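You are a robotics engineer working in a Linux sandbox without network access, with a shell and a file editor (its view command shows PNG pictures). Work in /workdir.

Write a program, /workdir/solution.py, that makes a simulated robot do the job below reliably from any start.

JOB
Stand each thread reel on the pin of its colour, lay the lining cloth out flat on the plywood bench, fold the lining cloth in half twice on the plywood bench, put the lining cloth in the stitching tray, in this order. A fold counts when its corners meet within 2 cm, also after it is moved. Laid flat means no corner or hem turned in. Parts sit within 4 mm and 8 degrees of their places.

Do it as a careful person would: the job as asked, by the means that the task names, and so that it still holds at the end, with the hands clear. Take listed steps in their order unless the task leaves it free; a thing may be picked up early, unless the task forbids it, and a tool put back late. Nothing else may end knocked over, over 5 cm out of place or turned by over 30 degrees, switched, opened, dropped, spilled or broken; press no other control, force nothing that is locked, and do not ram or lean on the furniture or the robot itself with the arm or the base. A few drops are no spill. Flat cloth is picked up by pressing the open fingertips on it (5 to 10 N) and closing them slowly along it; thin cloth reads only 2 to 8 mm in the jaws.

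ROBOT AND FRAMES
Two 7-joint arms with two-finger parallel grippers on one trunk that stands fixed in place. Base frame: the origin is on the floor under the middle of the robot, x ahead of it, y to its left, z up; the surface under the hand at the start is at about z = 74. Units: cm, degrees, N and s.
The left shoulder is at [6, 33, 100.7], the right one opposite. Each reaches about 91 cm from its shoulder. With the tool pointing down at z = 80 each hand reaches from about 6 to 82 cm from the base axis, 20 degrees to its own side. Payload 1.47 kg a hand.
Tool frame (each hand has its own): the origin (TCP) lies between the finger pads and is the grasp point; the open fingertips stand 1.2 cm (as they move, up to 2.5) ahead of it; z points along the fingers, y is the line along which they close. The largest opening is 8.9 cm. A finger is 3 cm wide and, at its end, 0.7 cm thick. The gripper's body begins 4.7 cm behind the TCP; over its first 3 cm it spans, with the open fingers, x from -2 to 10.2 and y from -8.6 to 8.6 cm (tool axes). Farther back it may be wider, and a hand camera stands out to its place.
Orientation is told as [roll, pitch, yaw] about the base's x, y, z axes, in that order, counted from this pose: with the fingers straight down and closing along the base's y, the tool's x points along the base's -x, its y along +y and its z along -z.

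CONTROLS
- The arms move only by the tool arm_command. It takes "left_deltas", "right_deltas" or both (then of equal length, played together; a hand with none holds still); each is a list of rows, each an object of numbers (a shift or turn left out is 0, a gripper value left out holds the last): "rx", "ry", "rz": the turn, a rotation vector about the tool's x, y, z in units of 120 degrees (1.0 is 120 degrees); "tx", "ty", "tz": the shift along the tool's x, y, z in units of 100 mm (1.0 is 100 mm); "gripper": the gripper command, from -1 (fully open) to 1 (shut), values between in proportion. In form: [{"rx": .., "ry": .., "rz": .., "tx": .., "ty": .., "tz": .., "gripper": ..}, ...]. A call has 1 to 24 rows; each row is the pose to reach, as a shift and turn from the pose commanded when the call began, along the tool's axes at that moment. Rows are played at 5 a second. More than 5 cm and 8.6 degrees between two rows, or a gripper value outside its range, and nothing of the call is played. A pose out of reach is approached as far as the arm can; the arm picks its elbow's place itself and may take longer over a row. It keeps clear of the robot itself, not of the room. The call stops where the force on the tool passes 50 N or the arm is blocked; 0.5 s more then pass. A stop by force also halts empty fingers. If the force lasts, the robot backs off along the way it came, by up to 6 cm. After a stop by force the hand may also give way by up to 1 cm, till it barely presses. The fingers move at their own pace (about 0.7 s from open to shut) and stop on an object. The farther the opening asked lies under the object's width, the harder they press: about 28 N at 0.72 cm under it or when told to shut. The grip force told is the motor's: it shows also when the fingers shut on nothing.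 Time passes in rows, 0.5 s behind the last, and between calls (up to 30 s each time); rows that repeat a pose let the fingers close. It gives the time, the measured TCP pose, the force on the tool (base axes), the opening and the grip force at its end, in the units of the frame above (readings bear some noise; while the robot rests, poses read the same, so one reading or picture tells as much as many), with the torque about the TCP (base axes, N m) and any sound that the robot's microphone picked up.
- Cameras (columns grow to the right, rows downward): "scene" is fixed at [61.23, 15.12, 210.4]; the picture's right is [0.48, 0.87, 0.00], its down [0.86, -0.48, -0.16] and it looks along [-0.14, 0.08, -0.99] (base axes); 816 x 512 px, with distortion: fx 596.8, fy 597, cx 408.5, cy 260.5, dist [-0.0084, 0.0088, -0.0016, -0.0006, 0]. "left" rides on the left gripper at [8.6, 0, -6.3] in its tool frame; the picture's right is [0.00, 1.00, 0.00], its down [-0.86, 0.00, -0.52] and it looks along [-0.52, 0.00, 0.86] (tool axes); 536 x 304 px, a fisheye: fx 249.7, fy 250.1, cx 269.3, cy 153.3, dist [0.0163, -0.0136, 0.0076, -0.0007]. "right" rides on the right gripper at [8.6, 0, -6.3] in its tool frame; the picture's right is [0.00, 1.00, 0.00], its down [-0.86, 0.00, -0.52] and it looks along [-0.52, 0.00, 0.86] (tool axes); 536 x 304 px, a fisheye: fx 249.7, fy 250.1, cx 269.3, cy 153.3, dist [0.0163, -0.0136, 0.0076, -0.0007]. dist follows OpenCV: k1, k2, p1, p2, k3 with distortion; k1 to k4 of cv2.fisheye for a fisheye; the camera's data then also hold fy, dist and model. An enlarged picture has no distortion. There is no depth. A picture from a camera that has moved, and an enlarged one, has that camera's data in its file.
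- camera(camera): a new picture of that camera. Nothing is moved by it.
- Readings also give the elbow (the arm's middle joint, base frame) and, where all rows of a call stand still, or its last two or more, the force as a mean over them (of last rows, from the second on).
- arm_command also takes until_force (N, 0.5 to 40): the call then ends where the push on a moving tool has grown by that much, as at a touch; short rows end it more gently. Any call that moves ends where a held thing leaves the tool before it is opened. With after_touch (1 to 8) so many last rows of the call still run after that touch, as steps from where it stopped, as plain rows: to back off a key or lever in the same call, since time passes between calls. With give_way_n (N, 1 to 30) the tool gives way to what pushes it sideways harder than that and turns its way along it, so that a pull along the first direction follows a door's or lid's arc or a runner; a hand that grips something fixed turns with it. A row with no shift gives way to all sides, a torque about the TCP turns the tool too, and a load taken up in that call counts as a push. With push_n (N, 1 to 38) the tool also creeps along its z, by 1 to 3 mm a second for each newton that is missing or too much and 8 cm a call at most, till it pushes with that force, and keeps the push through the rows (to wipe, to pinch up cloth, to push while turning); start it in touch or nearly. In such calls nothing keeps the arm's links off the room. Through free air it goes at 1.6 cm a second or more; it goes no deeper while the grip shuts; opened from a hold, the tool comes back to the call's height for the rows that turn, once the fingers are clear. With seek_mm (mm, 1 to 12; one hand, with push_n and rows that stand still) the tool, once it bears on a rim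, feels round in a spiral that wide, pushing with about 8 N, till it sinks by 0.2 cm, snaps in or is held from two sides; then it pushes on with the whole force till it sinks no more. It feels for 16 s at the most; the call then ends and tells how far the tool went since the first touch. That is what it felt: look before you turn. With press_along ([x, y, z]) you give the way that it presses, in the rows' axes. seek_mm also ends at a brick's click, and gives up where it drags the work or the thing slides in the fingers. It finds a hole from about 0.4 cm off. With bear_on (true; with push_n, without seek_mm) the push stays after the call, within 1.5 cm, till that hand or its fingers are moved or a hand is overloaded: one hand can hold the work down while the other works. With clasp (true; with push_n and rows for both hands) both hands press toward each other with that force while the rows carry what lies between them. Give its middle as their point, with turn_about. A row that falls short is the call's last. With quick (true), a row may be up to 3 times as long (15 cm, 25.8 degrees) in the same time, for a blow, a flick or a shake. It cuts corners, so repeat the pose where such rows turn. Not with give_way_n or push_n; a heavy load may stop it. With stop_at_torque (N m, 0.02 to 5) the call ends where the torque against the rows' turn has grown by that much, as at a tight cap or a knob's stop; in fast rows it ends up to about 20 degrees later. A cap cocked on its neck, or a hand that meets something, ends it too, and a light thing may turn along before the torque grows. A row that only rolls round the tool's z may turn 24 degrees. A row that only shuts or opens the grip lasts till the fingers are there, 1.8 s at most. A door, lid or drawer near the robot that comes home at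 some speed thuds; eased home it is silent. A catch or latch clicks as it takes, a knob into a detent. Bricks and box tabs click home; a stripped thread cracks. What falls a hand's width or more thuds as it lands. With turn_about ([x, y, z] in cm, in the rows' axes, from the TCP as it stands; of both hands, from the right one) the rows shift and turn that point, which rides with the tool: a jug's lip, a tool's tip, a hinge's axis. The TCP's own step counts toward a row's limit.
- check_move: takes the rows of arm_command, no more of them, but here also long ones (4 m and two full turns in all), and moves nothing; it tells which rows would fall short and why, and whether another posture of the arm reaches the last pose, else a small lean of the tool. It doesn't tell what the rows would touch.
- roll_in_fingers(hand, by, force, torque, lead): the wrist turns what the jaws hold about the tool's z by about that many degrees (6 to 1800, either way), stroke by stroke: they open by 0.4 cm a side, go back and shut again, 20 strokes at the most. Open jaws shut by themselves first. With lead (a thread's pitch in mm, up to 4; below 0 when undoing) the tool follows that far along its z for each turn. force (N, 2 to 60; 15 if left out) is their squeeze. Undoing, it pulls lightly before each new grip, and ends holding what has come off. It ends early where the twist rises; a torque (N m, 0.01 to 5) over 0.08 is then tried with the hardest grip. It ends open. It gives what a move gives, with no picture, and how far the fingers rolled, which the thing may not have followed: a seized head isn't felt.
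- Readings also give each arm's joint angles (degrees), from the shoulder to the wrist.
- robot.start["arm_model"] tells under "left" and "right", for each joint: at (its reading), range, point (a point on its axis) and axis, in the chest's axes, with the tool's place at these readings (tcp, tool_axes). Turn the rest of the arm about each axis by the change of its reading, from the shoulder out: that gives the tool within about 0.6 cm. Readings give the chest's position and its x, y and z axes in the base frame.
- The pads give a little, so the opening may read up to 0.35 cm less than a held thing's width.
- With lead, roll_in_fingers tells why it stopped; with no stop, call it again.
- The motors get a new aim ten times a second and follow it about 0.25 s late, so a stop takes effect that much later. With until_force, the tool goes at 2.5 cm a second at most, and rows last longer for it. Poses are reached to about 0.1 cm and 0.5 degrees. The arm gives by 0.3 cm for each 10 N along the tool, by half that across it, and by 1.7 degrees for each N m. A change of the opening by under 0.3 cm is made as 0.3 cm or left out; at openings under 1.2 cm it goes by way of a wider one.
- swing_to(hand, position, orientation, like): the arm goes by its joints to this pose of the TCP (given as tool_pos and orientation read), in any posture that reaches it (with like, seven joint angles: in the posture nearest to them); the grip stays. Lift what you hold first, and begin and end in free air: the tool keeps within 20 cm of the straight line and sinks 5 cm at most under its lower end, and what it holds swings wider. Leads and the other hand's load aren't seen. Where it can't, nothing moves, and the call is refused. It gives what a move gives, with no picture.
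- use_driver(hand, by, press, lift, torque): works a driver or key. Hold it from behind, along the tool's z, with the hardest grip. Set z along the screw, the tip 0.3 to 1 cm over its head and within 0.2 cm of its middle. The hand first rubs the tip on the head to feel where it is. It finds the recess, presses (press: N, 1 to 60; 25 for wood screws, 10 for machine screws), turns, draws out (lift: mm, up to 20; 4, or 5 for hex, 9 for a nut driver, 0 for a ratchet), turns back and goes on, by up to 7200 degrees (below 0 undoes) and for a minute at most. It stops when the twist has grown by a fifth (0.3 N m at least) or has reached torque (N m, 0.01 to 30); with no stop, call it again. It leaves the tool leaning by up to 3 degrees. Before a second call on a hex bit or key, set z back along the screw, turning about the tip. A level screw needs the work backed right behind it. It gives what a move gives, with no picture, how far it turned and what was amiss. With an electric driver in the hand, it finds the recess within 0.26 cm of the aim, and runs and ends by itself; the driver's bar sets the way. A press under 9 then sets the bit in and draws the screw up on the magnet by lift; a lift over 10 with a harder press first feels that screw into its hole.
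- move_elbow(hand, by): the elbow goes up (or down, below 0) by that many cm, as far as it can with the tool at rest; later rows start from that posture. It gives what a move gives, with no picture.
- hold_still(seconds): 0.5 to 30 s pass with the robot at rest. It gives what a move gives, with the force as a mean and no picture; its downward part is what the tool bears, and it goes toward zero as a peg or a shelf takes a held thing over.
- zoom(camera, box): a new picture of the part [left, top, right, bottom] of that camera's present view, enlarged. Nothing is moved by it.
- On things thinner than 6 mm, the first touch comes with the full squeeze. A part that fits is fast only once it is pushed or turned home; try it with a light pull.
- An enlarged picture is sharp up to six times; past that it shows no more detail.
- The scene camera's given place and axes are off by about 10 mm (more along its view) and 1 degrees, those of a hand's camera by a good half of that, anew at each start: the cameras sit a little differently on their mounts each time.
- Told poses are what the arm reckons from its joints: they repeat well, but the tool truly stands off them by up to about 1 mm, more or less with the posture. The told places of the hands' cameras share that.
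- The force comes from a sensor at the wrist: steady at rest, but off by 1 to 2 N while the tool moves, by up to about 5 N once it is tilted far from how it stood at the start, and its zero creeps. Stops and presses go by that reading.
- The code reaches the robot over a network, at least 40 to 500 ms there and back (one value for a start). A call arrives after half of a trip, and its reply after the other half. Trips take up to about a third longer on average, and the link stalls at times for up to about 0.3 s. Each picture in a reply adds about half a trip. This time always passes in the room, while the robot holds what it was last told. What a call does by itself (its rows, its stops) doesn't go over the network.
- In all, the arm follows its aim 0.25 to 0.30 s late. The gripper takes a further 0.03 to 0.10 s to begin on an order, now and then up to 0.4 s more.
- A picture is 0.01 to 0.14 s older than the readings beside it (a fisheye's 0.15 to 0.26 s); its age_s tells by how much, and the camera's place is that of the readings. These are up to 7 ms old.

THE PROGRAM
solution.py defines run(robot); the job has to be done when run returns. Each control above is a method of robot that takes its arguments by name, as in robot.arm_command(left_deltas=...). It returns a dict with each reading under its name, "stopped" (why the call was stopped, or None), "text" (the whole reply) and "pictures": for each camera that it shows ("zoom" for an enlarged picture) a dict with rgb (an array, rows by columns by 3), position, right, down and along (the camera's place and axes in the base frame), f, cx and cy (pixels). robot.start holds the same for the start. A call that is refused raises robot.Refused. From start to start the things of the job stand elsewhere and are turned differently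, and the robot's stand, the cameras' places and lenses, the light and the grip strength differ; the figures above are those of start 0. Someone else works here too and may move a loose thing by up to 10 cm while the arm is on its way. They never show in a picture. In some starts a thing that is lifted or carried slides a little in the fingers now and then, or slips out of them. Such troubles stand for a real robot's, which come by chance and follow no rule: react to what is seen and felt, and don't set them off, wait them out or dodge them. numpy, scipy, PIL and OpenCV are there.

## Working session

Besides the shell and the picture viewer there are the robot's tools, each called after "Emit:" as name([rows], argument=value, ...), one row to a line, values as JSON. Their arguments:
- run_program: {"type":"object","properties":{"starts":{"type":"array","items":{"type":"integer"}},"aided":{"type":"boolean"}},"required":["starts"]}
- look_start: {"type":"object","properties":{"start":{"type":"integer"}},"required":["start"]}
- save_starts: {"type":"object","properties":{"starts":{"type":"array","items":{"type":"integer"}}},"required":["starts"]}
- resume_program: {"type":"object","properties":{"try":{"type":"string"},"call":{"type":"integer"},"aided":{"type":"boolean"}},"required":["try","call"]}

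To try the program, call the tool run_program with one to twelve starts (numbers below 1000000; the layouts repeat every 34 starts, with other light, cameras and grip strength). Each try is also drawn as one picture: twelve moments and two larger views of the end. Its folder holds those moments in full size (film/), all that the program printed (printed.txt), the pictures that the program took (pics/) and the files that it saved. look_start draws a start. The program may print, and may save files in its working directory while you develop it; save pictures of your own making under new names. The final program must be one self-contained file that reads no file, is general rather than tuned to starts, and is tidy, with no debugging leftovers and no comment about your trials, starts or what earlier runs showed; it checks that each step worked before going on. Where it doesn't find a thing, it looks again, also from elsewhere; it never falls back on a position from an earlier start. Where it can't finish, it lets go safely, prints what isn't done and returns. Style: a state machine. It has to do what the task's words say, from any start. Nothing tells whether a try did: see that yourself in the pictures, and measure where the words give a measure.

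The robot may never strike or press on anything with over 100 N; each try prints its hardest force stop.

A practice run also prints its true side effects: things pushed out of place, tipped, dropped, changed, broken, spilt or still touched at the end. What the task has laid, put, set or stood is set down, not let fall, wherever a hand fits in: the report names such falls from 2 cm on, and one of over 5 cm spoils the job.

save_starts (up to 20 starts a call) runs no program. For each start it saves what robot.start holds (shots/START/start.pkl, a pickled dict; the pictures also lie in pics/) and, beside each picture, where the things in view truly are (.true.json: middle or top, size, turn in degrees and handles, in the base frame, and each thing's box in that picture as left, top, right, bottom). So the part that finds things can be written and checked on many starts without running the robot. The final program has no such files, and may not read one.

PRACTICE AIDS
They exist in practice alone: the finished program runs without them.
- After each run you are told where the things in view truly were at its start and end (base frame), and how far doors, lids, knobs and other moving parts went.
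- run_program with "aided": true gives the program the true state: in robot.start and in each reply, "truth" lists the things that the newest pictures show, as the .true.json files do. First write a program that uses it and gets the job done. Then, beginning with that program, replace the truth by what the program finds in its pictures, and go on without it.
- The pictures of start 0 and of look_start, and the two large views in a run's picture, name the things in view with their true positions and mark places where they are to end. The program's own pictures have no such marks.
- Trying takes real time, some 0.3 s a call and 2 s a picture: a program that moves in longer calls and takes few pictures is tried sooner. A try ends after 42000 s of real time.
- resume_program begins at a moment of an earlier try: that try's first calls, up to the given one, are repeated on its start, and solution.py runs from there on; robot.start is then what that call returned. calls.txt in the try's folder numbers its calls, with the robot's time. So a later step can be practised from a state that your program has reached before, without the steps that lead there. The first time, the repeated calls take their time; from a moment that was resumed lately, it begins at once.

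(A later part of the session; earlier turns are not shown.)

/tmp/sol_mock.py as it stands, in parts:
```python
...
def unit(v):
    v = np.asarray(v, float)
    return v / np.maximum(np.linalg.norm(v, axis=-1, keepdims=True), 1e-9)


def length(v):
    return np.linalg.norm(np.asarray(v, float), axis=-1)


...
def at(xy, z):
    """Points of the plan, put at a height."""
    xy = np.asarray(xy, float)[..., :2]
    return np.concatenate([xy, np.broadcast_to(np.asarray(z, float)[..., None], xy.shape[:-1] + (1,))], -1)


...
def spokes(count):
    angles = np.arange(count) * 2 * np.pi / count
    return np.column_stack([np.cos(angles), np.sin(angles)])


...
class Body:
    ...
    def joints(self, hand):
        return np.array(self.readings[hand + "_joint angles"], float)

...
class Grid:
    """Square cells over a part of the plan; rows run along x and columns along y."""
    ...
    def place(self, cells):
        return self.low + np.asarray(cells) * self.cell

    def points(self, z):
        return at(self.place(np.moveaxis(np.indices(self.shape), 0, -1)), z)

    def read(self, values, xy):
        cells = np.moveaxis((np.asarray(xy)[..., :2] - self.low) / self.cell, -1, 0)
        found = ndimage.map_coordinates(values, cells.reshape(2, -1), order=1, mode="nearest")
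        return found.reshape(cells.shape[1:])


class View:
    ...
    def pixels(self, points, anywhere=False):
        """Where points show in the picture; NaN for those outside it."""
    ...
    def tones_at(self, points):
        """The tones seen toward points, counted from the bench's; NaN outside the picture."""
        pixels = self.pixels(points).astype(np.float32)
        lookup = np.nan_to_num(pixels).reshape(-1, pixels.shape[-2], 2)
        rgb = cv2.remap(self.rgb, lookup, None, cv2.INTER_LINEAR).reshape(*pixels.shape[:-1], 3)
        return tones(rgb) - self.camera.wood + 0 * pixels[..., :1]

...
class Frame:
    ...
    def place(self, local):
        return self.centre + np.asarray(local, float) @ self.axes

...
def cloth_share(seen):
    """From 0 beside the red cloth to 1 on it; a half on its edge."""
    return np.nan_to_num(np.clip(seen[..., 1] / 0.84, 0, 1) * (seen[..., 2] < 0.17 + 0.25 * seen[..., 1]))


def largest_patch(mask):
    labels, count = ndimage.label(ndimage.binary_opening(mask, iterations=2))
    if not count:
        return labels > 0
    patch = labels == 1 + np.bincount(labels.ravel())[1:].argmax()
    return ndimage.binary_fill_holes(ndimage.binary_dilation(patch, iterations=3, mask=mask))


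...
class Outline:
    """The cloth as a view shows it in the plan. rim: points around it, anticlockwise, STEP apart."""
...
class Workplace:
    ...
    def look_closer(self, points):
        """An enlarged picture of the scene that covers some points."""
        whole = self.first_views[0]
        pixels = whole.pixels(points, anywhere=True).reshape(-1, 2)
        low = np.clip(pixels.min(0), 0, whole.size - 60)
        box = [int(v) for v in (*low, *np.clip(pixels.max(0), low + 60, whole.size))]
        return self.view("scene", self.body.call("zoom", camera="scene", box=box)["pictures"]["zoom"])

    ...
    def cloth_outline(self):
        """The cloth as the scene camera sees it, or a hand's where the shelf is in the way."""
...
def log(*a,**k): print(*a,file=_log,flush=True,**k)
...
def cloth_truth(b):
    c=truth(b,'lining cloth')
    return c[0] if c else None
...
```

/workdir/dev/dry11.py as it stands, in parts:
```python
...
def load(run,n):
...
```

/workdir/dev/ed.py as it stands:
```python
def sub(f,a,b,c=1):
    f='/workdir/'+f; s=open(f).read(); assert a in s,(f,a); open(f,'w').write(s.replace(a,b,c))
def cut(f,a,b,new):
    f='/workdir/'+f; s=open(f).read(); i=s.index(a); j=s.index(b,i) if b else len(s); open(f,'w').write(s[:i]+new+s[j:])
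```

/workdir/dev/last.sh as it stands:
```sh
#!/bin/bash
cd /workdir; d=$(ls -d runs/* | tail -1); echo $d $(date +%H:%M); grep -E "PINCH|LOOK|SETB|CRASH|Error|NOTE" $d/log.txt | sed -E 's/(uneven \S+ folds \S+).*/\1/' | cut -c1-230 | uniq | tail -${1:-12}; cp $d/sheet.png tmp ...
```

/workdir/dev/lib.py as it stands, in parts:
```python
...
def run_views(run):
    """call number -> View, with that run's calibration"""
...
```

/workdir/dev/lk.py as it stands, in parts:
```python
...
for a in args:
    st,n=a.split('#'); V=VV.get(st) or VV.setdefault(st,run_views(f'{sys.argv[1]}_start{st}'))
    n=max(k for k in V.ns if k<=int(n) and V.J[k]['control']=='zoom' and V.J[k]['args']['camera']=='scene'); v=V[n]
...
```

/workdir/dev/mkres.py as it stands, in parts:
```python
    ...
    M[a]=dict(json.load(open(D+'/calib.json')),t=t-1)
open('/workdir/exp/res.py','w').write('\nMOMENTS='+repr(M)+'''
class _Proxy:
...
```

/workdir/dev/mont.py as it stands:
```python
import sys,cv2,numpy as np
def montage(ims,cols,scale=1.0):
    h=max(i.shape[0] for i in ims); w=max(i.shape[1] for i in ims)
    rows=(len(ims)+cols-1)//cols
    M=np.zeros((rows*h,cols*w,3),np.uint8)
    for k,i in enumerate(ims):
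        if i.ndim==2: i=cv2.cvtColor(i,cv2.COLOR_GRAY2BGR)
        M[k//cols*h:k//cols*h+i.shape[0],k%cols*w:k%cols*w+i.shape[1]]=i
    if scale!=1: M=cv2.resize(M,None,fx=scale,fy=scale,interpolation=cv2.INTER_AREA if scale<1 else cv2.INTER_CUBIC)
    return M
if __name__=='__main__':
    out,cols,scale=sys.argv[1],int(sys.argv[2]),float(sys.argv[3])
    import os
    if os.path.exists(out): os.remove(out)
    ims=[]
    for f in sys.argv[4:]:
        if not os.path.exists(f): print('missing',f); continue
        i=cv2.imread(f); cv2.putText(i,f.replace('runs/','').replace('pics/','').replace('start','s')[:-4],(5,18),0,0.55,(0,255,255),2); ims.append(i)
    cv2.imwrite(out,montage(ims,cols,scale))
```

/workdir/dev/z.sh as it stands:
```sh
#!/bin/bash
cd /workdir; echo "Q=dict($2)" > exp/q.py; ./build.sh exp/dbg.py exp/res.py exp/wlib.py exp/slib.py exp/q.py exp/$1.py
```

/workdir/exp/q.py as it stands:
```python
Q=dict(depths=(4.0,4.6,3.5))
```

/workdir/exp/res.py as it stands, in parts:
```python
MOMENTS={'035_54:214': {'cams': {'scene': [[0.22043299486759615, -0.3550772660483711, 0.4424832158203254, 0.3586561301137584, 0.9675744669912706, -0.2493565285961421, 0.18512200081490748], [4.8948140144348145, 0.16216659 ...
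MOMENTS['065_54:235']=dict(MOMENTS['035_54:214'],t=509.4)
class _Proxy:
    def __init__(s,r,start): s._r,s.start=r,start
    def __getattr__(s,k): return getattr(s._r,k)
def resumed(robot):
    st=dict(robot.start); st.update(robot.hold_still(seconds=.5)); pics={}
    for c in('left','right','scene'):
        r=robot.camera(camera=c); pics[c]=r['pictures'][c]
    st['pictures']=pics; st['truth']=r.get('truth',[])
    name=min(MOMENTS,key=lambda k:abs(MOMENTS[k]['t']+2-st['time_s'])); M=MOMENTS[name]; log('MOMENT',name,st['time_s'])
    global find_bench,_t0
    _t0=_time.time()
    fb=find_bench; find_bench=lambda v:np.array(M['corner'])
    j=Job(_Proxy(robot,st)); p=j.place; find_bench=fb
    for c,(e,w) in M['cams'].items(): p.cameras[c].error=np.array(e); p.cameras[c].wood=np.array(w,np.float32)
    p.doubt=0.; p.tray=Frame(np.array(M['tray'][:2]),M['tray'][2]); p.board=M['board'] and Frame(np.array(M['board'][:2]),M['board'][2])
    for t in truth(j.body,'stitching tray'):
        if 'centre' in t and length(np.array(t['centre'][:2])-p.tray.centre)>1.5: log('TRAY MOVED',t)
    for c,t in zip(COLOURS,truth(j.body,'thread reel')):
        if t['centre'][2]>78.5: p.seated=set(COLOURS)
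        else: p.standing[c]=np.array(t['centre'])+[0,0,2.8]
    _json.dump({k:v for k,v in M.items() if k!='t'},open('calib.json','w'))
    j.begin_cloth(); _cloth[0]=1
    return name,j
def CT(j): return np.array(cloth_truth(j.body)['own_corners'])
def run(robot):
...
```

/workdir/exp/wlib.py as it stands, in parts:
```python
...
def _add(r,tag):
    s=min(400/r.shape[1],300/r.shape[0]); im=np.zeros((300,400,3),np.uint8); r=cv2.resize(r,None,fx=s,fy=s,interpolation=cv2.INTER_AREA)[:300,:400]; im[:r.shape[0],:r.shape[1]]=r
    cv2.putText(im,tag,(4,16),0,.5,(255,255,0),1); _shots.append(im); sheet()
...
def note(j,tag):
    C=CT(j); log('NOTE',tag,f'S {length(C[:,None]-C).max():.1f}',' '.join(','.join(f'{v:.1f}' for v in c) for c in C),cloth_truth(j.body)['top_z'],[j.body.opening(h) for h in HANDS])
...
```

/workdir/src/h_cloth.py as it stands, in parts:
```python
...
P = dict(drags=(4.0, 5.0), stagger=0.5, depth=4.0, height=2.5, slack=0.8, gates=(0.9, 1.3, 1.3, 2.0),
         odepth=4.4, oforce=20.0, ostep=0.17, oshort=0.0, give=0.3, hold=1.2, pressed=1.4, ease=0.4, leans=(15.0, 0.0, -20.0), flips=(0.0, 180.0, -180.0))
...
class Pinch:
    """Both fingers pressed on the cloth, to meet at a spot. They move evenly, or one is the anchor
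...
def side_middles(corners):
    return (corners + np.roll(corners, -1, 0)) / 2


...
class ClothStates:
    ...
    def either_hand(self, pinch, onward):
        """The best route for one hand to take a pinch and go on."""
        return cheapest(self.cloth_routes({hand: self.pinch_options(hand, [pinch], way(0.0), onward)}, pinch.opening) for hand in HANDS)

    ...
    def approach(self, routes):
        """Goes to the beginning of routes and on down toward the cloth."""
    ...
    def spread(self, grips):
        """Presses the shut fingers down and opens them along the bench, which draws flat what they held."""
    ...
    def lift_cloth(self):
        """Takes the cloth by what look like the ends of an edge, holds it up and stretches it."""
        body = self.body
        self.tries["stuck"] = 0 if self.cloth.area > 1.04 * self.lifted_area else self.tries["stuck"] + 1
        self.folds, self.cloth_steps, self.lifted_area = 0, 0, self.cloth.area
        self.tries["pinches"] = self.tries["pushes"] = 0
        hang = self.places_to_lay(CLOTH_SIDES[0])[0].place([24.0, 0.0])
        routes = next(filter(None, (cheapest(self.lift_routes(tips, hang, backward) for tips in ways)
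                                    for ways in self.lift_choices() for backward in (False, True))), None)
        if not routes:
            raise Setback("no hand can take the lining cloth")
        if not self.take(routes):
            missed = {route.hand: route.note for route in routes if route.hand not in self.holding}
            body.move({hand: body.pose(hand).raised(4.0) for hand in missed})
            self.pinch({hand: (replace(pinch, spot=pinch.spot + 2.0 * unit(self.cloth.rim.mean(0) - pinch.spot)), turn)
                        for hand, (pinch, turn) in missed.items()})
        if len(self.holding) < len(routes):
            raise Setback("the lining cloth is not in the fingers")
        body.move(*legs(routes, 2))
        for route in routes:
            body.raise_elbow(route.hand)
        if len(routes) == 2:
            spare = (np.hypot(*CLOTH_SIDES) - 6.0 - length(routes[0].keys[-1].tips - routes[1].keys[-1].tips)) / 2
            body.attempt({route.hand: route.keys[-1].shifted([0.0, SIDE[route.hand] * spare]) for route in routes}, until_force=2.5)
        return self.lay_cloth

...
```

View /workdir/tmp/a.png

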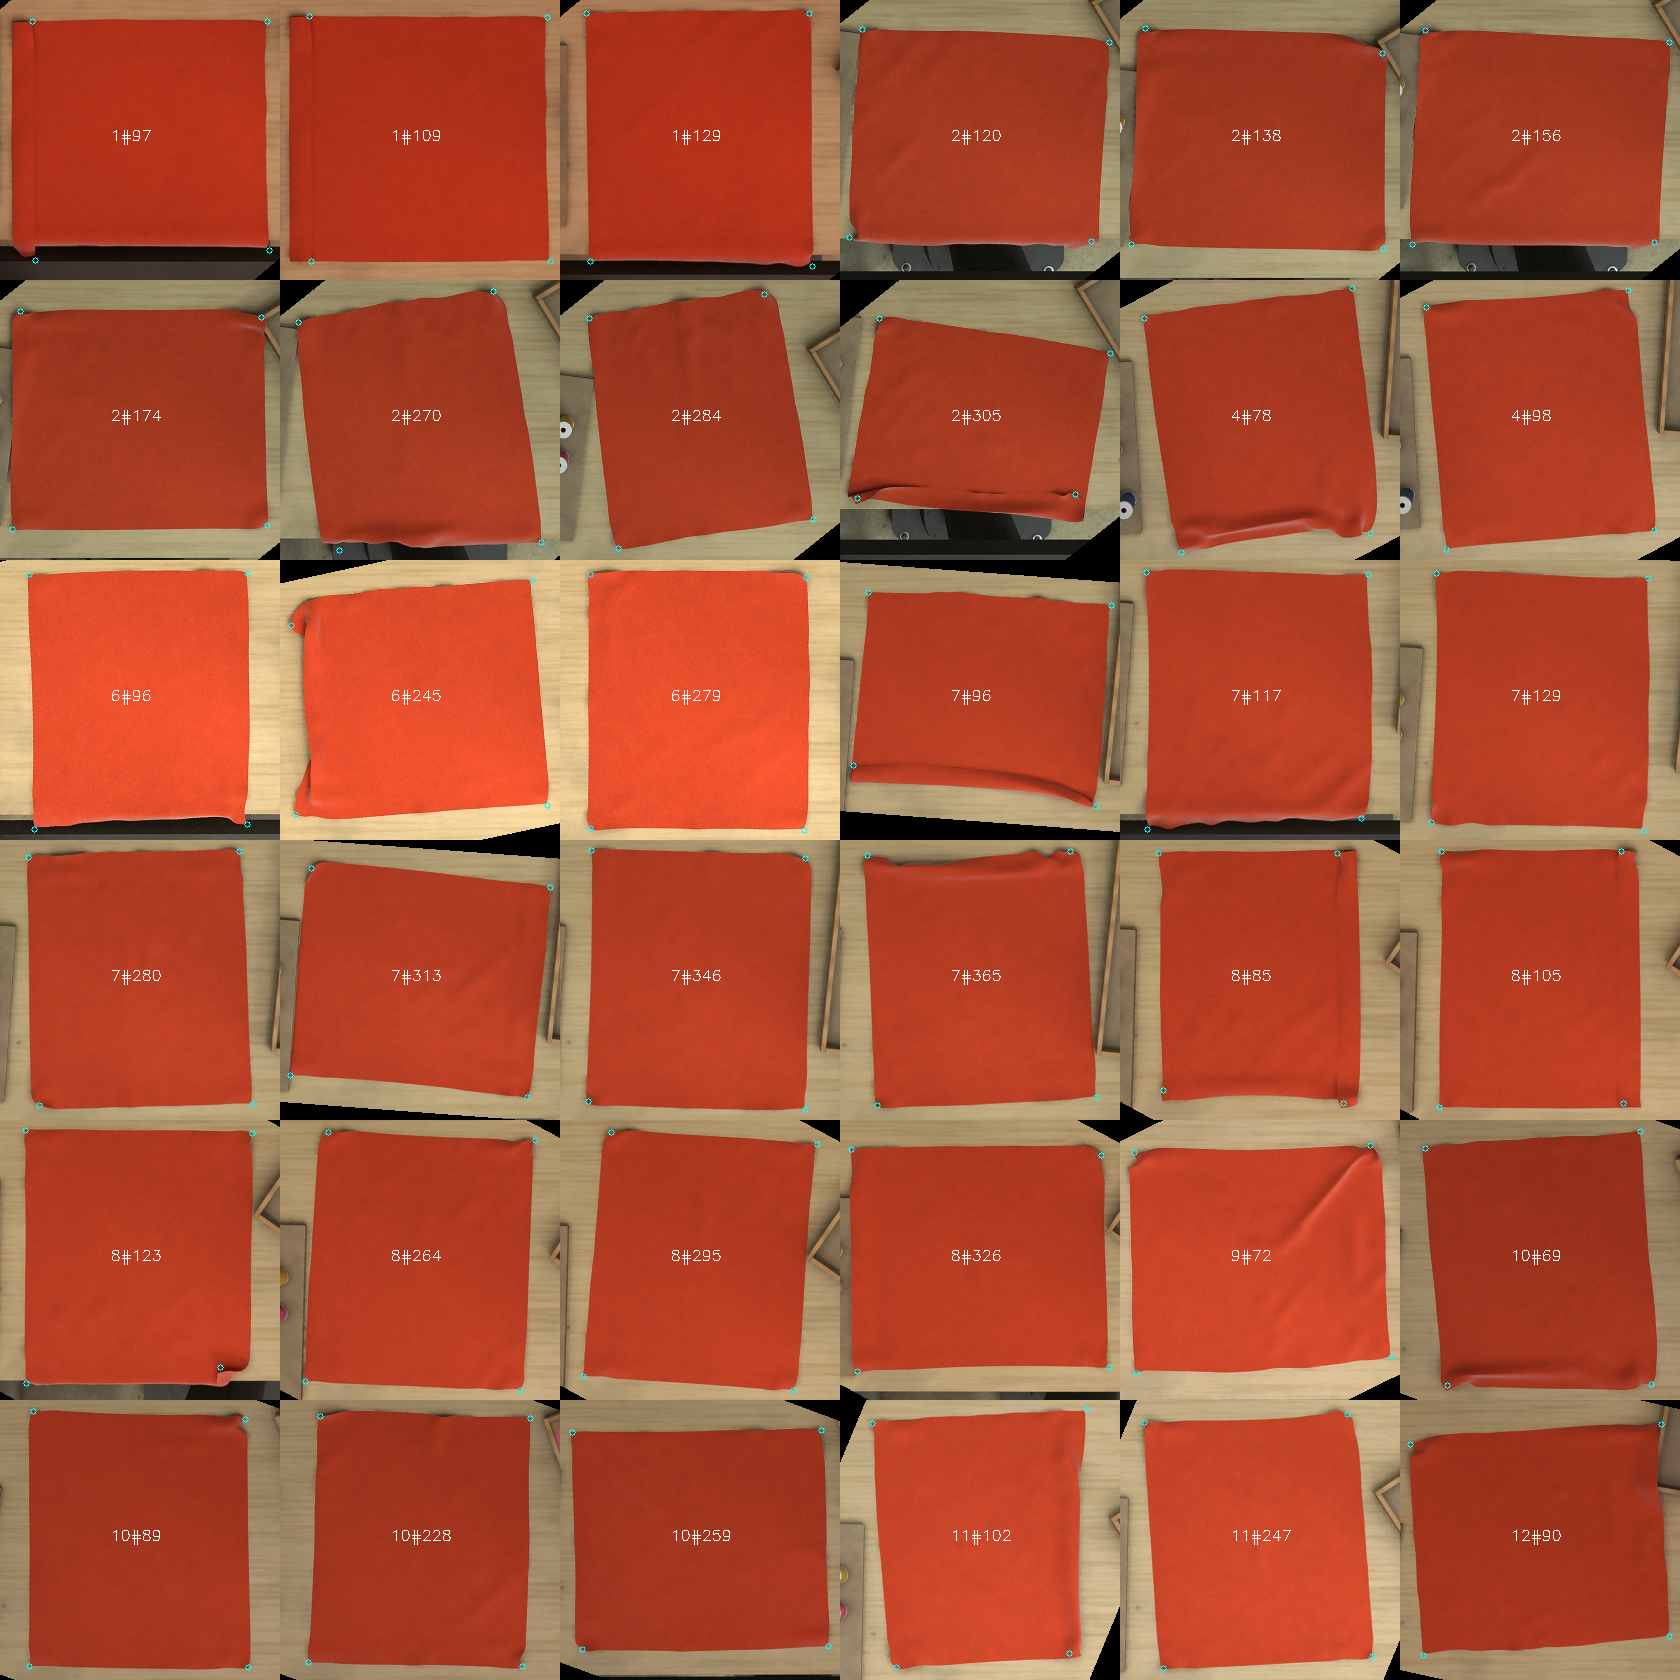

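```bash
cd /workdir/dev; cat lib.py | head -60; cat > backs.py <<'E'
"""corner bluntness before and after draw_back"""
from lib import *
import re,glob
def outl(V,n):
    n=max(k for k in V.ns if k<=n and V.J[k]['control']=='zoom' and V.J[k]['args']['camera']=='scene'); v=V[n]
    g=Grid((15,-70),(105,70),.5); P=g.points(74.2); P=P[largest_patch(cloth_share(v.tones_at(P))>.5)][:,:2]
    return Outline(v,P.min(0)-4,P.max(0)+4)
def desc(o):
    C=o.corners; k=int(np.argmax(side_middles(C)[:,0])); C=np.roll(C,-k,0)
    b=length(o.rim[:,None]-C).min(0); s=length(np.roll(C,-1,0)-C)
    return f'{o.area:.0f} u{o.unevenness:.1f} far {b[0]:.1f},{b[1]:.1f} near {b[2]:.1f},{b[3]:.1f} sides '+','.join(f'{x:.1f}' for x in s)
for run in sys.argv[1].split(','):
  for d in sorted(glob.glob(f'/workdir/runs/{run}_start*'),key=lambda d:int(d.split('start')[-1])):
    V=run_views(d.split('/')[-1]); last=None; B=False
    for l in open(d+'/log.txt'):
        if l.startswith('STATE draw_back'): B=True
        elif l.startswith('STATE') and 'look' not in l: B=False
        if l.startswith('  LOOK'):
            n=int(re.search(r'#(\d+)',l)[1])
            if B: print(d.split('start')[-1],f'#{last}',desc(outl(V,last)),f'=> #{n}',desc(outl(V,n)),'FLAT' if 'folds 0' in l else '',flush=True)
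            last=n; B=False
E
python backs.py 056 2>&1 | cut -c1-200
```

```text
import glob,sys,os,time,re
from common import *
from mont import montage
for _f in sorted(glob.glob('/workdir/src/*.py')): exec(compile(open(_f).read(),_f,'exec'))
np.set_printoptions(precision=2,suppress=True,linewidth=170)
def calls(run): return {j['n']:j for j in map(json.loads,open(f'/workdir/runs/{run}/joints.jsonl'))}
def run_views(run):
    """call number -> View, with that run's calibration"""
    D=f'/workdir/runs/{run}'; J=calls(run); cal=json.load(open(D+'/calib.json')) if os.path.exists(D+'/calib.json') else None
    cams={c:Camera(c,loadpic(f'{D}/pics/000_{c}.png')) for c in('scene','left','right')}
    if cal:
        for c in cams: cams[c].error=np.array((cal['cams'][c][0]+[0])[:7])
    fs=sorted((f for f in glob.glob(D+'/pics/*.png') if not os.path.basename(f).startswith('000')),key=lambda f:int(os.path.basename(f).split('_')[0]))
    ns=[n for n,j in J.items() if j['control'] in('camera','zoom')][:len(fs)]
    class L(dict):
        def __missing__(s,n):
            v=View(cams[n],loadpic(f'{D}/pics/000_{n}.png')) if isinstance(n,str) else View(cams[J[n]['args']['camera']],loadpic(fs[ns.index(n)])); s[n]=v
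            prev=[j for k,j in J.items() if not isinstance(n,str) and k<n and 'left_width' in j]
            if prev:
                for h in HANDS:
                    c,r=Arm(h,[0,0,100.7]).balls(np.array([prev[-1][h+'_joint angles']]),prev[-1][h+'_width']); v.balls+=list(zip(c[0],r))
            return v
    V=L(); V.ns=ns; V.J=J; V.cams=cams; V.cal=cal; return V
1 #97 1385 u2.2 far 0.3,0.2 near 0.2,0.1 sides 39.2,34.6,39.6,35.0 => #109 1485 u0.3 far 0.1,0.1 near 0.3,0.2 sides 39.0,37.6,39.7,37.4 
1 #129 1545 u0.7 far 0.7,0.3 near 0.1,0.3 sides 37.3,40.6,37.1,42.0 => #142 1620 u0.4 far 0.4,0.2 near 0.2,0.4 sides 37.2,43.5,37.1,43.2 FLAT
1 #282 1454 u2.0 far 0.3,0.3 near 0.2,0.3 sides 43.1,34.4,42.4,33.0 => #293 1598 u0.7 far 0.1,0.3 near 0.2,0.7 sides 42.9,37.4,42.3,37.2 FLAT
2 #270 1485 u1.8 far 1.8,0.8 near 0.8,0.7 sides 35.5,38.2,37.6,43.4 => #284 1569 u1.7 far 1.7,0.5 near 0.9,0.5 sides 35.0,43.2,37.5,43.0 
2 #325 1312 u1.3 far 0.5,0.5 near 0.1,0.4 sides 31.3,39.9,34.1,39.7 => #337 1444 u1.7 far 0.4,0.4 near 0.7,1.0 sides 30.9,44.0,34.9,43.2 
2 #375 1557 u1.0 far 0.3,0.6 near 0.2,1.0 sides 37.1,40.6,36.6,43.8 => #387 1606 u0.5 far 0.2,0.5 near 0.4,0.4 sides 36.9,43.6,36.9,43.0 FLAT
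4 #235 1519 u0.9 far 0.5,0.9 near 0.7,0.7 sides 43.1,33.5,43.1,36.8 => #249 1596 u0.6 far 0.4,0.6 near 0.3,0.5 sides 42.1,37.6,42.8,37.1 FLAT
4 #359 1610 u0.5 far 0.2,0.0 near 0.4,0.5 sides 42.7,37.5,42.6,37.5 => #373 1608 u0.5 far 0.0,0.1 near 0.2,0.5 sides 42.5,37.5,42.8,37.4 FLAT
6 #96 1558 u1.9 far 0.7,0.2 near 0.1,0.6 sides 37.3,43.0,36.2,41.2 => #109 1599 u0.7 far 0.7,0.2 near 0.2,0.2 sides 36.9,43.2,36.6,43.2 FLAT
6 #233 1363 u2.6 far 0.3,1.6 near 0.5,0.6 sides 38.1,32.9,40.3,36.0 => #245 1473 u2.1 far 0.3,1.7 near 0.8,0.6 sides 39.5,36.7,41.4,37.4 
6 #266 1557 u1.5 far 1.5,0.7 near 1.2,0.6 sides 37.0,43.3,36.5,41.1 => #279 1594 u1.1 far 1.1,0.5 near 0.4,0.8 sides 36.7,43.1,36.9,43.0 
6 #299 1526 u0.5 far 0.5,0.3 near 0.2,0.4 sides 43.2,35.2,42.9,35.3 => #311 1617 u0.5 far 0.4,0.3 near 0.3,0.5 sides 42.9,37.4,43.3,37.2 FLAT
7 #117 1492 u1.0 far 0.4,0.6 near 0.2,1.0 sides 36.3,42.3,36.7,39.1 => #129 1571 u0.9 far 0.3,0.5 near 0.2,0.9 sides 36.1,43.3,36.7,42.5 
7 #147 1489 u0.5 far 0.4,0.5 near 0.1,0.1 sides 43.0,34.1,43.0,34.8 => #159 1610 u0.6 far 0.2,0.4 near 0.4,0.6 sides 42.6,37.5,43.2,37.1 FLAT
7 #268 1505 u0.8 far 0.7,0.5 near 0.3,0.3 sides 36.4,39.9,37.4,41.3 => #280 1592 u1.2 far 0.6,0.5 near 1.2,0.4 sides 36.2,43.0,37.4,43.2 
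7 #301 1485 u2.6 far 0.7,1.4 near 0.2,0.3 sides 43.1,35.4,42.8,33.7 => #313 1589 u1.4 far 0.5,1.4 near 0.1,0.4 sides 42.8,37.3,42.2,37.0 
7 #334 1472 u1.3 far 1.3,0.3 near 0.2,0.2 sides 37.3,40.1,36.7,39.1 => #346 1609 u1.2 far 1.2,0.2 near 0.4,0.6 sides 36.9,43.5,36.9,43.2 
7 #403 1528 u2.1 far 0.4,0.5 near 0.1,0.3 sides 42.8,35.2,42.8,34.9 => #414 1599 u0.6 far 0.3,0.6 near 0.6,0.5 sides 42.6,37.4,42.8,37.2 FLAT
8 #123 1538 u2.5 far 0.4,0.1 near 0.3,2.5 sides 37.2,41.6,36.7,41.4 => #136 1620 u0.5 far 0.3,0.1 near 0.3,0.5 sides 37.0,43.4,37.2,43.4 FLAT
8 #282 1503 u1.1 far 0.1,1.1 near 1.0,0.2 sides 36.8,42.2,37.5,38.4 => #295 1613 u0.9 far 0.1,0.9 near 0.2,0.7 sides 36.8,43.2,37.4,43.3 
8 #314 1567 u1.2 far 1.2,0.5 near 0.5,0.4 sides 43.3,35.7,42.9,36.6 => #326 1615 u1.2 far 1.2,0.3 near 0.3,0.1 sides 42.6,37.6,43.4,37.1 
8 #362 1526 u0.9 far 0.9,0.8 near 0.4,0.6 sides 42.1,34.3,43.2,37.0 => #375 1586 u1.5 far 0.5,0.6 near 0.2,0.1 sides 42.0,37.6,42.8,37.0 
8 #395 1553 u0.5 far 0.2,0.4 near 0.0,0.3 sides 37.1,41.5,37.1,41.6 => #409 1628 u0.5 far 0.1,0.4 near 0.5,0.1 sides 36.8,43.6,37.6,43.5 FLAT
9 #90 1517 u0.8 far 0.8,0.4 near 0.1,0.1 sides 43.2,35.1,42.9,35.1 => #101 1606 u0.5 far 0.5,0.5 near 0.4,0.4 sides 42.9,37.1,43.1,37.2 FLAT
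9 #203 1272 u1.2 far 0.5,0.7 near 0.2,0.5 sides 27.8,41.5,33.9,40.8 => #216 1340 u2.1 far 0.3,0.6 near 0.3,0.4 sides 25.9,43.6,35.0,43.6 
9 #236 1521 u1.1 far 1.0,0.6 near 1.0,0.7 sides 42.8,35.5,41.6,36.2 => #248 1580 u0.8 far 0.7,0.5 near 0.7,0.8 sides 42.5,37.2,42.5,36.8 FLAT
10 #108 1556 u0.7 far 0.1,0.5 near 0.2,0.7 sides 37.2,40.8,37.3,42.2 => #122 1623 u0.4 far 0.1,0.4 near 0.2,0.2 sides 37.0,43.4,37.4,43.3 FLAT
10 #215 1518 u1.2 far 0.2,1.2 near 0.3,0.1 sides 36.8,41.5,37.5,39.8 => #228 1612 u0.9 far 0.2,0.9 near 0.1,0.7 sides 36.6,43.6,37.3,43.1 
10 #247 1557 u1.6 far 0.8,0.1 near 0.1,0.2 sides 43.5,35.8,43.0,35.6 => #259 1622 u0.9 far 0.6,0.1 near 0.9,0.6 sides 43.0,37.4,43.3,37.4 
10 #278 1562 u1.0 far 0.2,0.8 near 0.1,1.0 sides 37.5,41.4,36.5,42.5 => #291 1625 u0.9 far 0.1,0.9 near 0.2,0.5 sides 37.3,43.4,37.1,43.5 FLAT
11 #122 1463 u1.1 far 0.4,0.9 near 0.4,0.4 sides 42.7,32.3,42.8,35.9 => #136 1598 u0.8 far 0.2,0.8 near 0.6,0.3 sides 42.3,37.3,43.1,37.2 FLAT
11 #282 1416 u1.9 far 1.6,0.4 near 0.6,0.8 sides 33.9,41.8,36.5,39.0 => #296 1528 u3.2 far 2.9,0.3 near 0.9,1.1 sides 35.4,43.0,37.2,42.5 
11 #335 1535 u1.6 far 0.8,0.3 near 1.6,0.1 sides 36.7,41.7,37.0,41.4 => #349 1592 u0.8 far 0.6,0.2 near 0.8,0.2 sides 36.7,42.8,37.0,43.1 FLAT
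12 #127 1541 u0.5 far 0.2,0.3 near 0.5,0.3 sides 36.8,41.6,36.7,41.8 => #141 1609 u0.5 far 0.3,0.2 near 0.5,0.1 sides 36.8,43.4,37.1,43.1 FLAT
12 #268 1539 u0.5 far 0.3,0.4 near 0.1,0.5 sides 36.9,39.7,37.3,42.9 => #282 1603 u0.4 far 0.2,0.4 near 0.2,0.4 sides 36.6,43.3,37.2,43.0 FLAT
13 #93 1503 u0.8 far 0.8,0.2 near 0.5,0.1 sides 42.8,35.1,42.4,35.0 => #106 1600 u0.6 far 0.6,0.1 near 0.3,0.2 sides 42.4,37.3,43.0,37.1 FLAT
13 #322 1493 u1.3 far 0.4,0.3 near 0.3,0.5 sides 37.1,38.9,36.2,42.2 => #336 1599 u0.5 far 0.2,0.2 near 0.3,0.5 sides 36.9,43.3,36.8,43.0 FLAT
```

```bash
cd /workdir/dev; cat > corn.py <<'E'
"""corn.py NNN start#n ... : the bluntest corner, enlarged"""
from lib import *
from PIL import Image
def outl(V,n):
    n=max(k for k in V.ns if k<=n and V.J[k]['control']=='zoom' and V.J[k]['args']['camera']=='scene'); v=V[n]
    g=Grid((15,-70),(105,70),.5); P=g.points(74.2); P=P[largest_patch(cloth_share(v.tones_at(P))>.5)][:,:2]
    return n,v,Outline(v,P.min(0)-4,P.max(0)+4)
ims=[];VV={};S=270
for a in sys.argv[2:]:
    st,n=a.split('#'); V=VV.get(st) or VV.setdefault(st,run_views(f'{sys.argv[1]}_start{st}')); n,v,o=outl(V,int(n))
    C=o.corners; b=length(o.rim[:,None]-C).min(0); c=C[b.argmax()]; c=c+4*unit(C.mean(0)-c); h=6
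    g=Grid(c-h,c+h,2*h/S); px=np.nan_to_num(v.pixels(g.points(74.2)),nan=-5).astype(np.float32)
    im=cv2.remap(v.rgb,px,None,cv2.INTER_CUBIC)[:S,:S].copy(); im=np.clip((im-20.)*1.4,0,255).astype(np.uint8); z=''
    for t in V.J[n].get('truth',[]):
        if t['name']=='lining cloth':
            for p in t['own_corners']:
                if length(p[:2]-c)<9: cv2.circle(im,tuple(((np.array(p[:2])-g.low)/g.cell).astype(int)[::-1].tolist()),3,(0,255,255),1); z=f" z{p[2]} o{t['lies_open']}"
    im=np.ascontiguousarray(im[::-1,::-1]); cv2.putText(im,a+z,(20,S//2+40),0,.5,(255,255,255),1); ims.append(im)
while len(ims)%6: ims.append(ims[0]*0)
Image.fromarray(np.vstack([np.hstack(ims[i:i+6]) for i in range(0,len(ims),6)])).save('/workdir/tmp/a.png')
E
python corn.py 056 7#346 8#326 6#279 7#313 10#89 3#170 2#284 11#296 7#280 8#295 10#228 10#259 8#264 4#98 10#291 11#136 9#248 3#116
```

```text
(no output)
```

View /workdir/tmp/a.png

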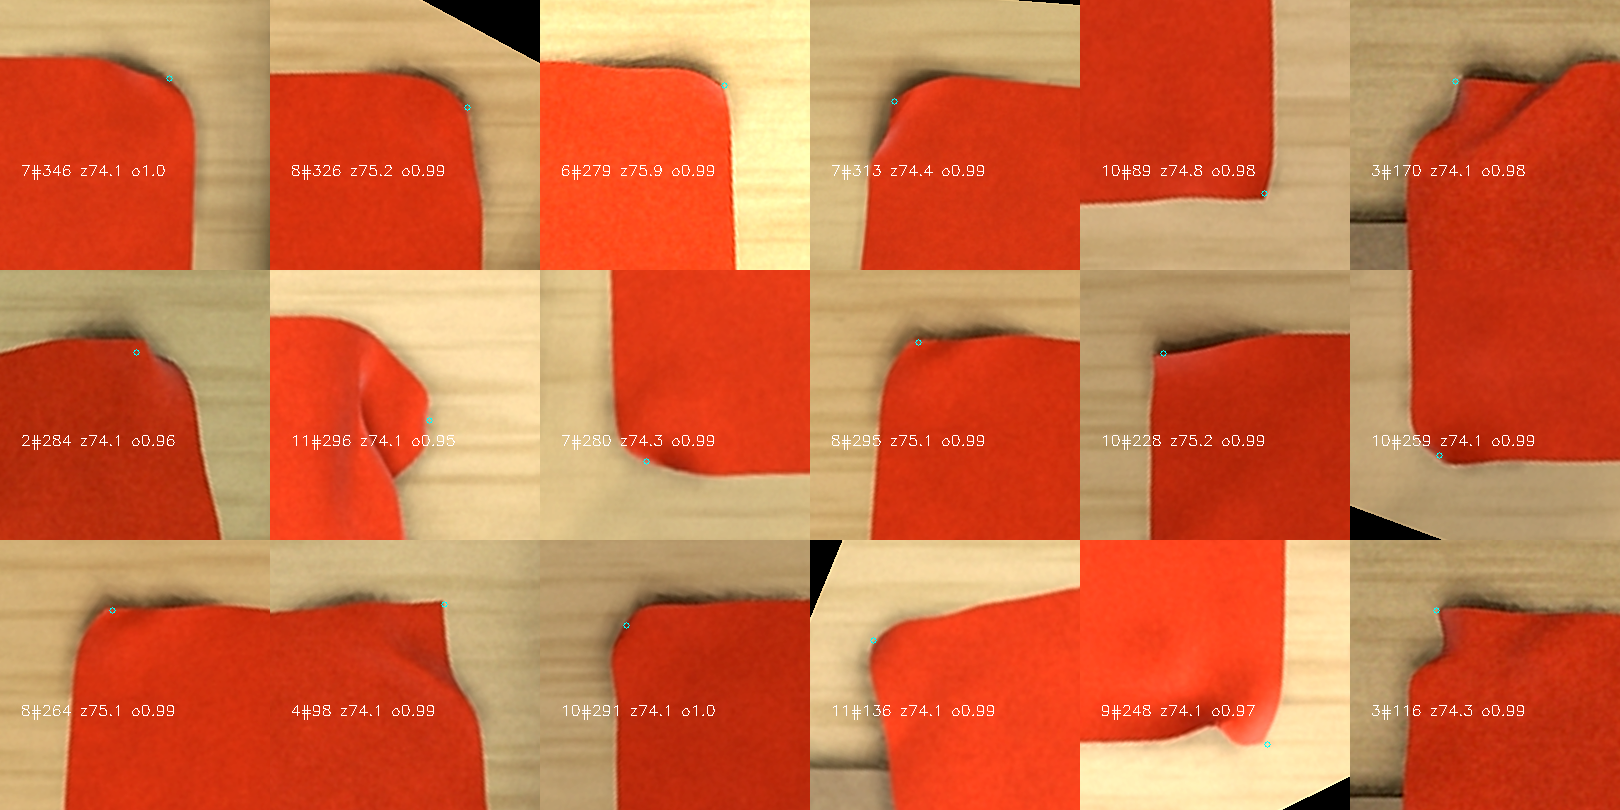

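```bash
cd /workdir; cat > dev/moment.py <<'E'
"""moment.py NNN_startS call : adds a moment to exp/res.py"""
import sys,json
run,n=sys.argv[1],int(sys.argv[2]); D='/workdir/runs/'+run
M=json.load(open(D+'/calib.json')); J=[json.loads(l) for l in open(D+'/joints.jsonl')]
M['t']=[j['time_s'] for j in J if j['n']<=n and 'time_s' in j][-1]
s=open('/workdir/exp/res.py').read(); open('/workdir/exp/res.py','w').write(s.replace('class _Proxy:',f"MOMENTS['{run}:{n}']={M}\nclass _Proxy:",1)); print(M['t'])
E
python dev/moment.py 056_start3 134; sed -n 130,137p runs/056_start3/calls.txt | cut -c1-120
cat > /tmp/e.py <<'E'
import sys; sys.path.insert(0,'/workdir/dev')
from ed import *
sub('exp/res.py',"name=min(MOMENTS,key=lambda k:abs(MOMENTS[k]['t']+2-st['time_s']))","name=Q.get('m') or min(MOMENTS,key=lambda k:abs(MOMENTS[k]['t']+2-st['time_s']))")
E
python /tmp/e.py
cat > exp/v7.py <<'E'
def corner_snap(j,c,tag):
    _add(j.place.look_closer(at(c+8*spokes(8),74.)).picture['rgb'],tag)
def status(j,c,tag):
    j.cloth=o=j.place.cloth_outline(); C=o.corners; k=length(C-c).argmin(); T=CT(j); t=T[length(T[:,:2]-c).argmin()]
    log('NOTE',tag,f'blunt {length(o.rim-C[k]).min():.1f} u{o.unevenness:.1f}',o.sides,'true off',t-at(C[k],74.1),cloth_truth(j.body)['top_z']); corner_snap(j,c,tag); return C,k
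def experiment(name,j):
    b=j.body; j.cloth=o=j.place.cloth_outline(); C=o.corners
    for c in C[np.argsort(-length(o.rim[:,None]-C).min(0))[:2]]:
        C,k=status(j,c,'before')
        for kind,F,step in Q['wipes']:
            a,d=unit(C[k-1]-C[k]),unit(C[k-3]-C[k])
            off,sweep={'d':(0*a,unit(a+d)),'a':(1.6*d,a),'b':(1.6*a,d)}[kind]
            pinch=Pinch(C[k]+off+8.*sweep,sweep,8.6,F,True,step,28.)
            R=j.either_hand(pinch,lambda *_:[(0.,[])])
            if not R: log('NOTE no route'); continue
            r,=R; r.note=(replace(pinch,opening=0.),r.note[1]); j.approach(R); j.spread({r.hand:(pinch,r.note[1])})
            C,k=status(j,c,f'{kind}{F}')
E
dev/z.sh v7 "m='056_start3:134',wipes=[('d',8.,0.),('a',15.,0.),('b',15.,0.)]"
```

```text
295.8
130 289.6 s arm_command
131 292.4 s swing_to
132 295.8 s swing_to
133 295.9 s camera
134 296.0 s zoom
135 300.7 s swing_to
136 304.2 s swing_to
137 306.0 s arm_command
```

Emit:
resume_program(try="056_start3", call=134, aided=true)

```text
start 3: the program ran to its end; ended at 392 s after 69 calls; force stops 0; side effects: none; picture: runs/072_start3/film.png
truly, at the start (base frame, cm): stitching tray middle [56.2, -29.0, 76.7], turned 22.0 degrees; thread reel middle [29.5, 23.7, 76.8], turned 135.0 degrees; thread reel middle [64.6, 22.4, 76.8], turned -96.0 degrees; thread reel middle [39.1, 39.3, 77.7], turned -90.0 degrees; thread reel middle [45.3, 39.3, 77.7], turned -90.0 degrees; thread reel middle [36.3, 47.6, 76.8], turned -124.0 degrees; lining cloth middle [44.7, 10.7, 76.1], its own corners [[48.8, 16.4, 74.1], [55.4, 6.2, 74.1], [41.4, 0.8, 74.4], [31.6, 22.2, 74.1]], 30% lying open; plywood bench top [59.5, 0.7, 74.0], turned -90.0 degrees; stitching tray top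 [57.5, -32.2, 74.5], turned 22.0 degrees; reel board middle [39.1, 39.3, 74.4], turned -90.0 degrees
truly, at the end (base frame, cm): stitching tray middle [56.2, -29.0, 76.7], turned 22.0 degrees; thread reel middle [58.2, 49.0, 76.8], turned 39.0 degrees; thread reel middle [52.0, 49.1, 76.8], turned -66.0 degrees; thread reel middle [39.1, 39.3, 77.7], turned -90.0 degrees; thread reel middle [45.3, 39.3, 77.7], turned -90.0 degrees; thread reel middle [36.3, 47.6, 76.8], turned -124.0 degrees; lining cloth middle [45.9, 24.3, 74.7], its own corners [[60.9, 33.1, 74.1], [40.3, 1.8, 74.1], [35.6, 38.9, 75.0], [63.9, 33.9, 74.2]], 48% lying open; plywood bench top [59.5, 0.7, 74.0], turned -90.0 degrees; stitching tray top [57.5, -32.2, 74.5], turned 22.0 degrees; reel board middle [39.1, 39.3, 74.4], turned -90.0 degrees
```

```bash
cd /workdir; dev/last.sh 30
```

```text
runs/072_start3 22:58
NOTE before blunt 1.0 u1.0 [37.01 42.85 37.43 43.8 ] true off [-0.29 -0.71  0.7 ] 75.5
NOTE d8.0 blunt 0.5 u4.9 [10.11 36.68 52.32 55.81] true off [0.22 1.2  0.  ] 94.1
NOTE a15.0 blunt 1.2 u7.9 [19.77 40.24 27.07 30.82] true off [-3.93  1.46  0.  ] 78.5
NOTE b15.0 blunt 2.0 u6.1 [20.54 41.22 27.79 29.23] true off [-5.19  1.18  0.  ] 78.5
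NOTE before blunt 1.0 u6.5 [19.28 41.15 28.44 29.46] true off [1.25 0.41 0.  ] 78.5
NOTE d8.0 blunt 1.0 u3.8 [19.78 41.91 30.62 27.23] true off [1.99 0.08 0.  ] 77.5
NOTE a15.0 blunt 0.7 u3.5 [19.1  41.74 31.56 27.12] true off [ 1.92 -0.08  0.  ] 77.2
NOTE b15.0 blunt 1.5 u3.5 [19.53 42.43 31.34 27.12] true off [2.43 0.64 0.  ] 77.2
```

View /workdir/tmp/a.png

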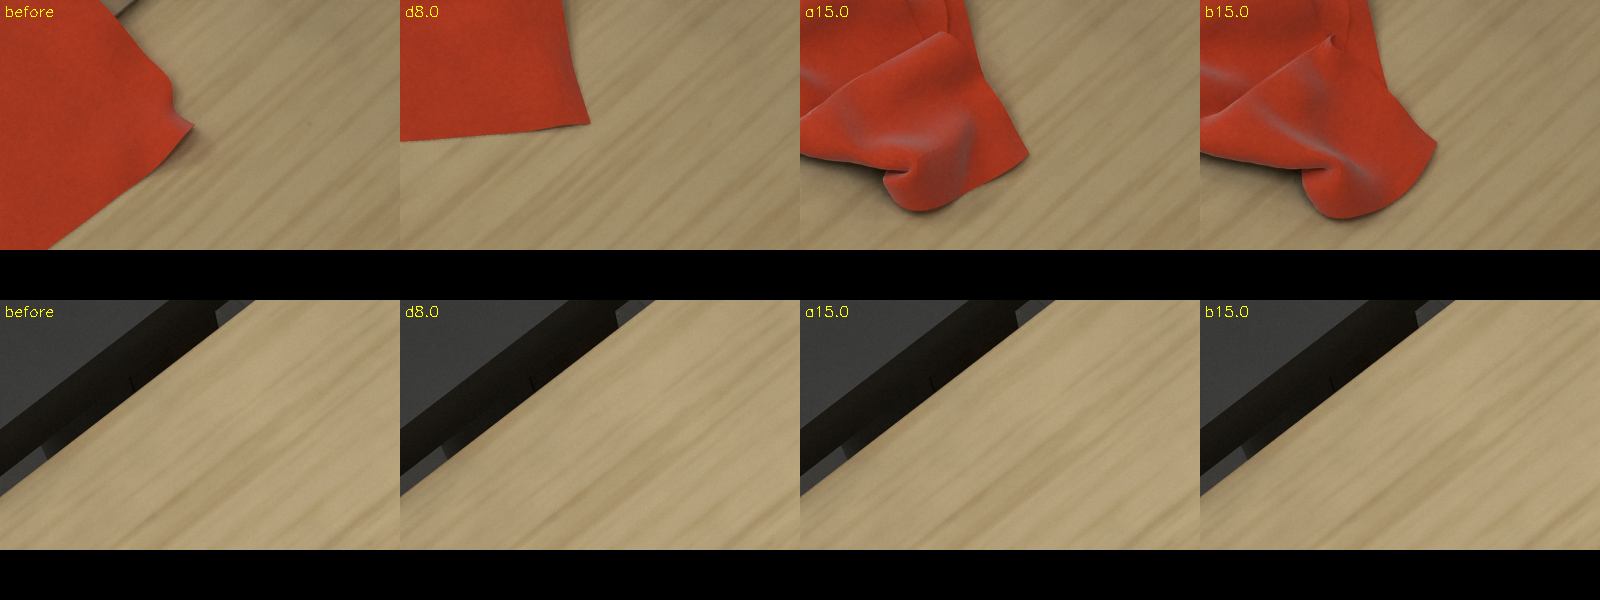

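```bash
cd /workdir; sed -n '/NOTE before/,/NOTE d8/p' runs/072*/log.txt | head -24 | cut -c1-220; ls runs/072*/film; cp runs/072*/film.png tmp/a.png
```

```text
NOTE before blunt 1.0 u1.0 [37.01 42.85 37.43 43.8 ] true off [-0.29 -0.71  0.7 ] 75.5
  #5 zoom scene
  #6 [300.9s real 5 cpu 1] swing  L [59.72 33.68 90.88] h-48 l[-0.  0.] w6.05 F[ 0.5 -1.   0.2] T[ 0.05 -0.13 -0.01] dq 49 off 0.7
  #7 [302.4s real 6 cpu 1] arm_c  L [59.55 33.94 82.36] h-48 l[ 0. -0.] w0.0 F[ 0.3 -0.7  0.3] T[ 0.02 -0.11 -0.01]
      C 60.9,-6.5,74.1 23.9,-4.9,74.1 25.6,38.5,75.0 62.1,35.6,74.8 0.99 75.5
  #8 [305.4s real 7 cpu 1] arm_c {'until_force': 15.0} L [56.43 30.97 78.21] h-48 l[-0. -0.] w0.0 F[ 0.4 -0.4  0.2] T[ 0.01 -0.11 -0.02]
      C 60.9,-6.5,74.1 23.9,-4.9,74.1 25.6,38.5,75.0 62.1,35.6,74.8 0.99 75.5
  #9 [306.6s real 9 cpu 1] arm_c  L [56.53 30.98 76.54] h-48 l[ 0. -0.] w0.0 F[ 0.3 -0.9  3.4] T[ 0.02 -0.16 -0.02]
      C 60.9,-6.5,74.1 23.9,-4.9,74.1 25.6,38.5,75.0 62.1,35.6,74.8 0.99 75.5
  #10 [307.4s real 12 cpu 1] arm_c  L [56.54 30.99 76.53] h-48 l[ 0. -0.] w0.0 F[-1.7 -1.6  8.5] T[-0.01 -0.23 -0.02]
      C 60.9,-6.5,74.1 23.9,-4.9,74.1 25.6,38.5,75.0 62.1,35.6,74.8 0.99 75.5
  #11 [311.3s real 24 cpu 1] arm_c  L [59.72 33.83 90.42] h-48 l[0. 0.] w8.6 F[ 0.  -0.7  0.1] T[ 0.06 -0.07  0.  ]
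      C 66.0,1.3,74.1 28.6,0.1,74.1 34.1,40.8,75.0 64.0,37.9,87.7 0.83 89.7
  #12 [313.1s real 29 cpu 1] swing  L [31.98 48.02 94.95] h15 l[-0. -0.] w8.6 F[ 0.  -0.5  0.1] T[ 0.09  0.02 -0.02] dq 49 off 0.9
  #13 camera scene
  #14 zoom scene
NOTE d8.0 blunt 0.5 u4.9 [10.11 36.68 52.32 55.81] true off [0.22 1.2  0.  ] 94.1
NOTE before blunt 1.0 u6.5 [19.28 41.15 28.44 29.46] true off [1.25 0.41 0.  ] 78.5
  #37 zoom scene
  #38 [348.2s real 114 cpu 3] swing  L [38.32  9.39 90.99] h-1 l[-0.  0.] w8.69 F[ 0.2 -0.8  0.1] T[ 0.13 -0.04 -0.01] dq 64 off 1.2
  #39 [349.8s real 115 cpu 3] arm_c  L [38.32  9.36 82.39] h-1 l[ 0. -0.] w0.0 F[ 0.4 -0.5  0.3] T[ 0.09 -0.05 -0.02]
      C 62.0,36.2,74.1 39.5,6.1,74.1 35.6,38.0,75.3 64.6,37.1,74.1 0.44 78.5
  #40 [352.8s real 116 cpu 3] arm_c {'until_force': 15.0} L [38.46 13.69 78.14] h-1 l[ 0. -0.] w0.0 F[ 0.8 -0.5  0.7] T[ 0.08 -0.11 -0.01]
      C 62.0,36.2,74.1 39.5,6.1,74.1 35.6,38.0,75.3 64.6,37.1,74.1 0.44 78.5
00_0s.png
01_24s.png
02_49s.png
03_76s.png
04_103s.png
05_133s.png
06_171s.png
07_215s.png
08_270s.png
09_299s.png
10_345s.png
11_392s.png
```

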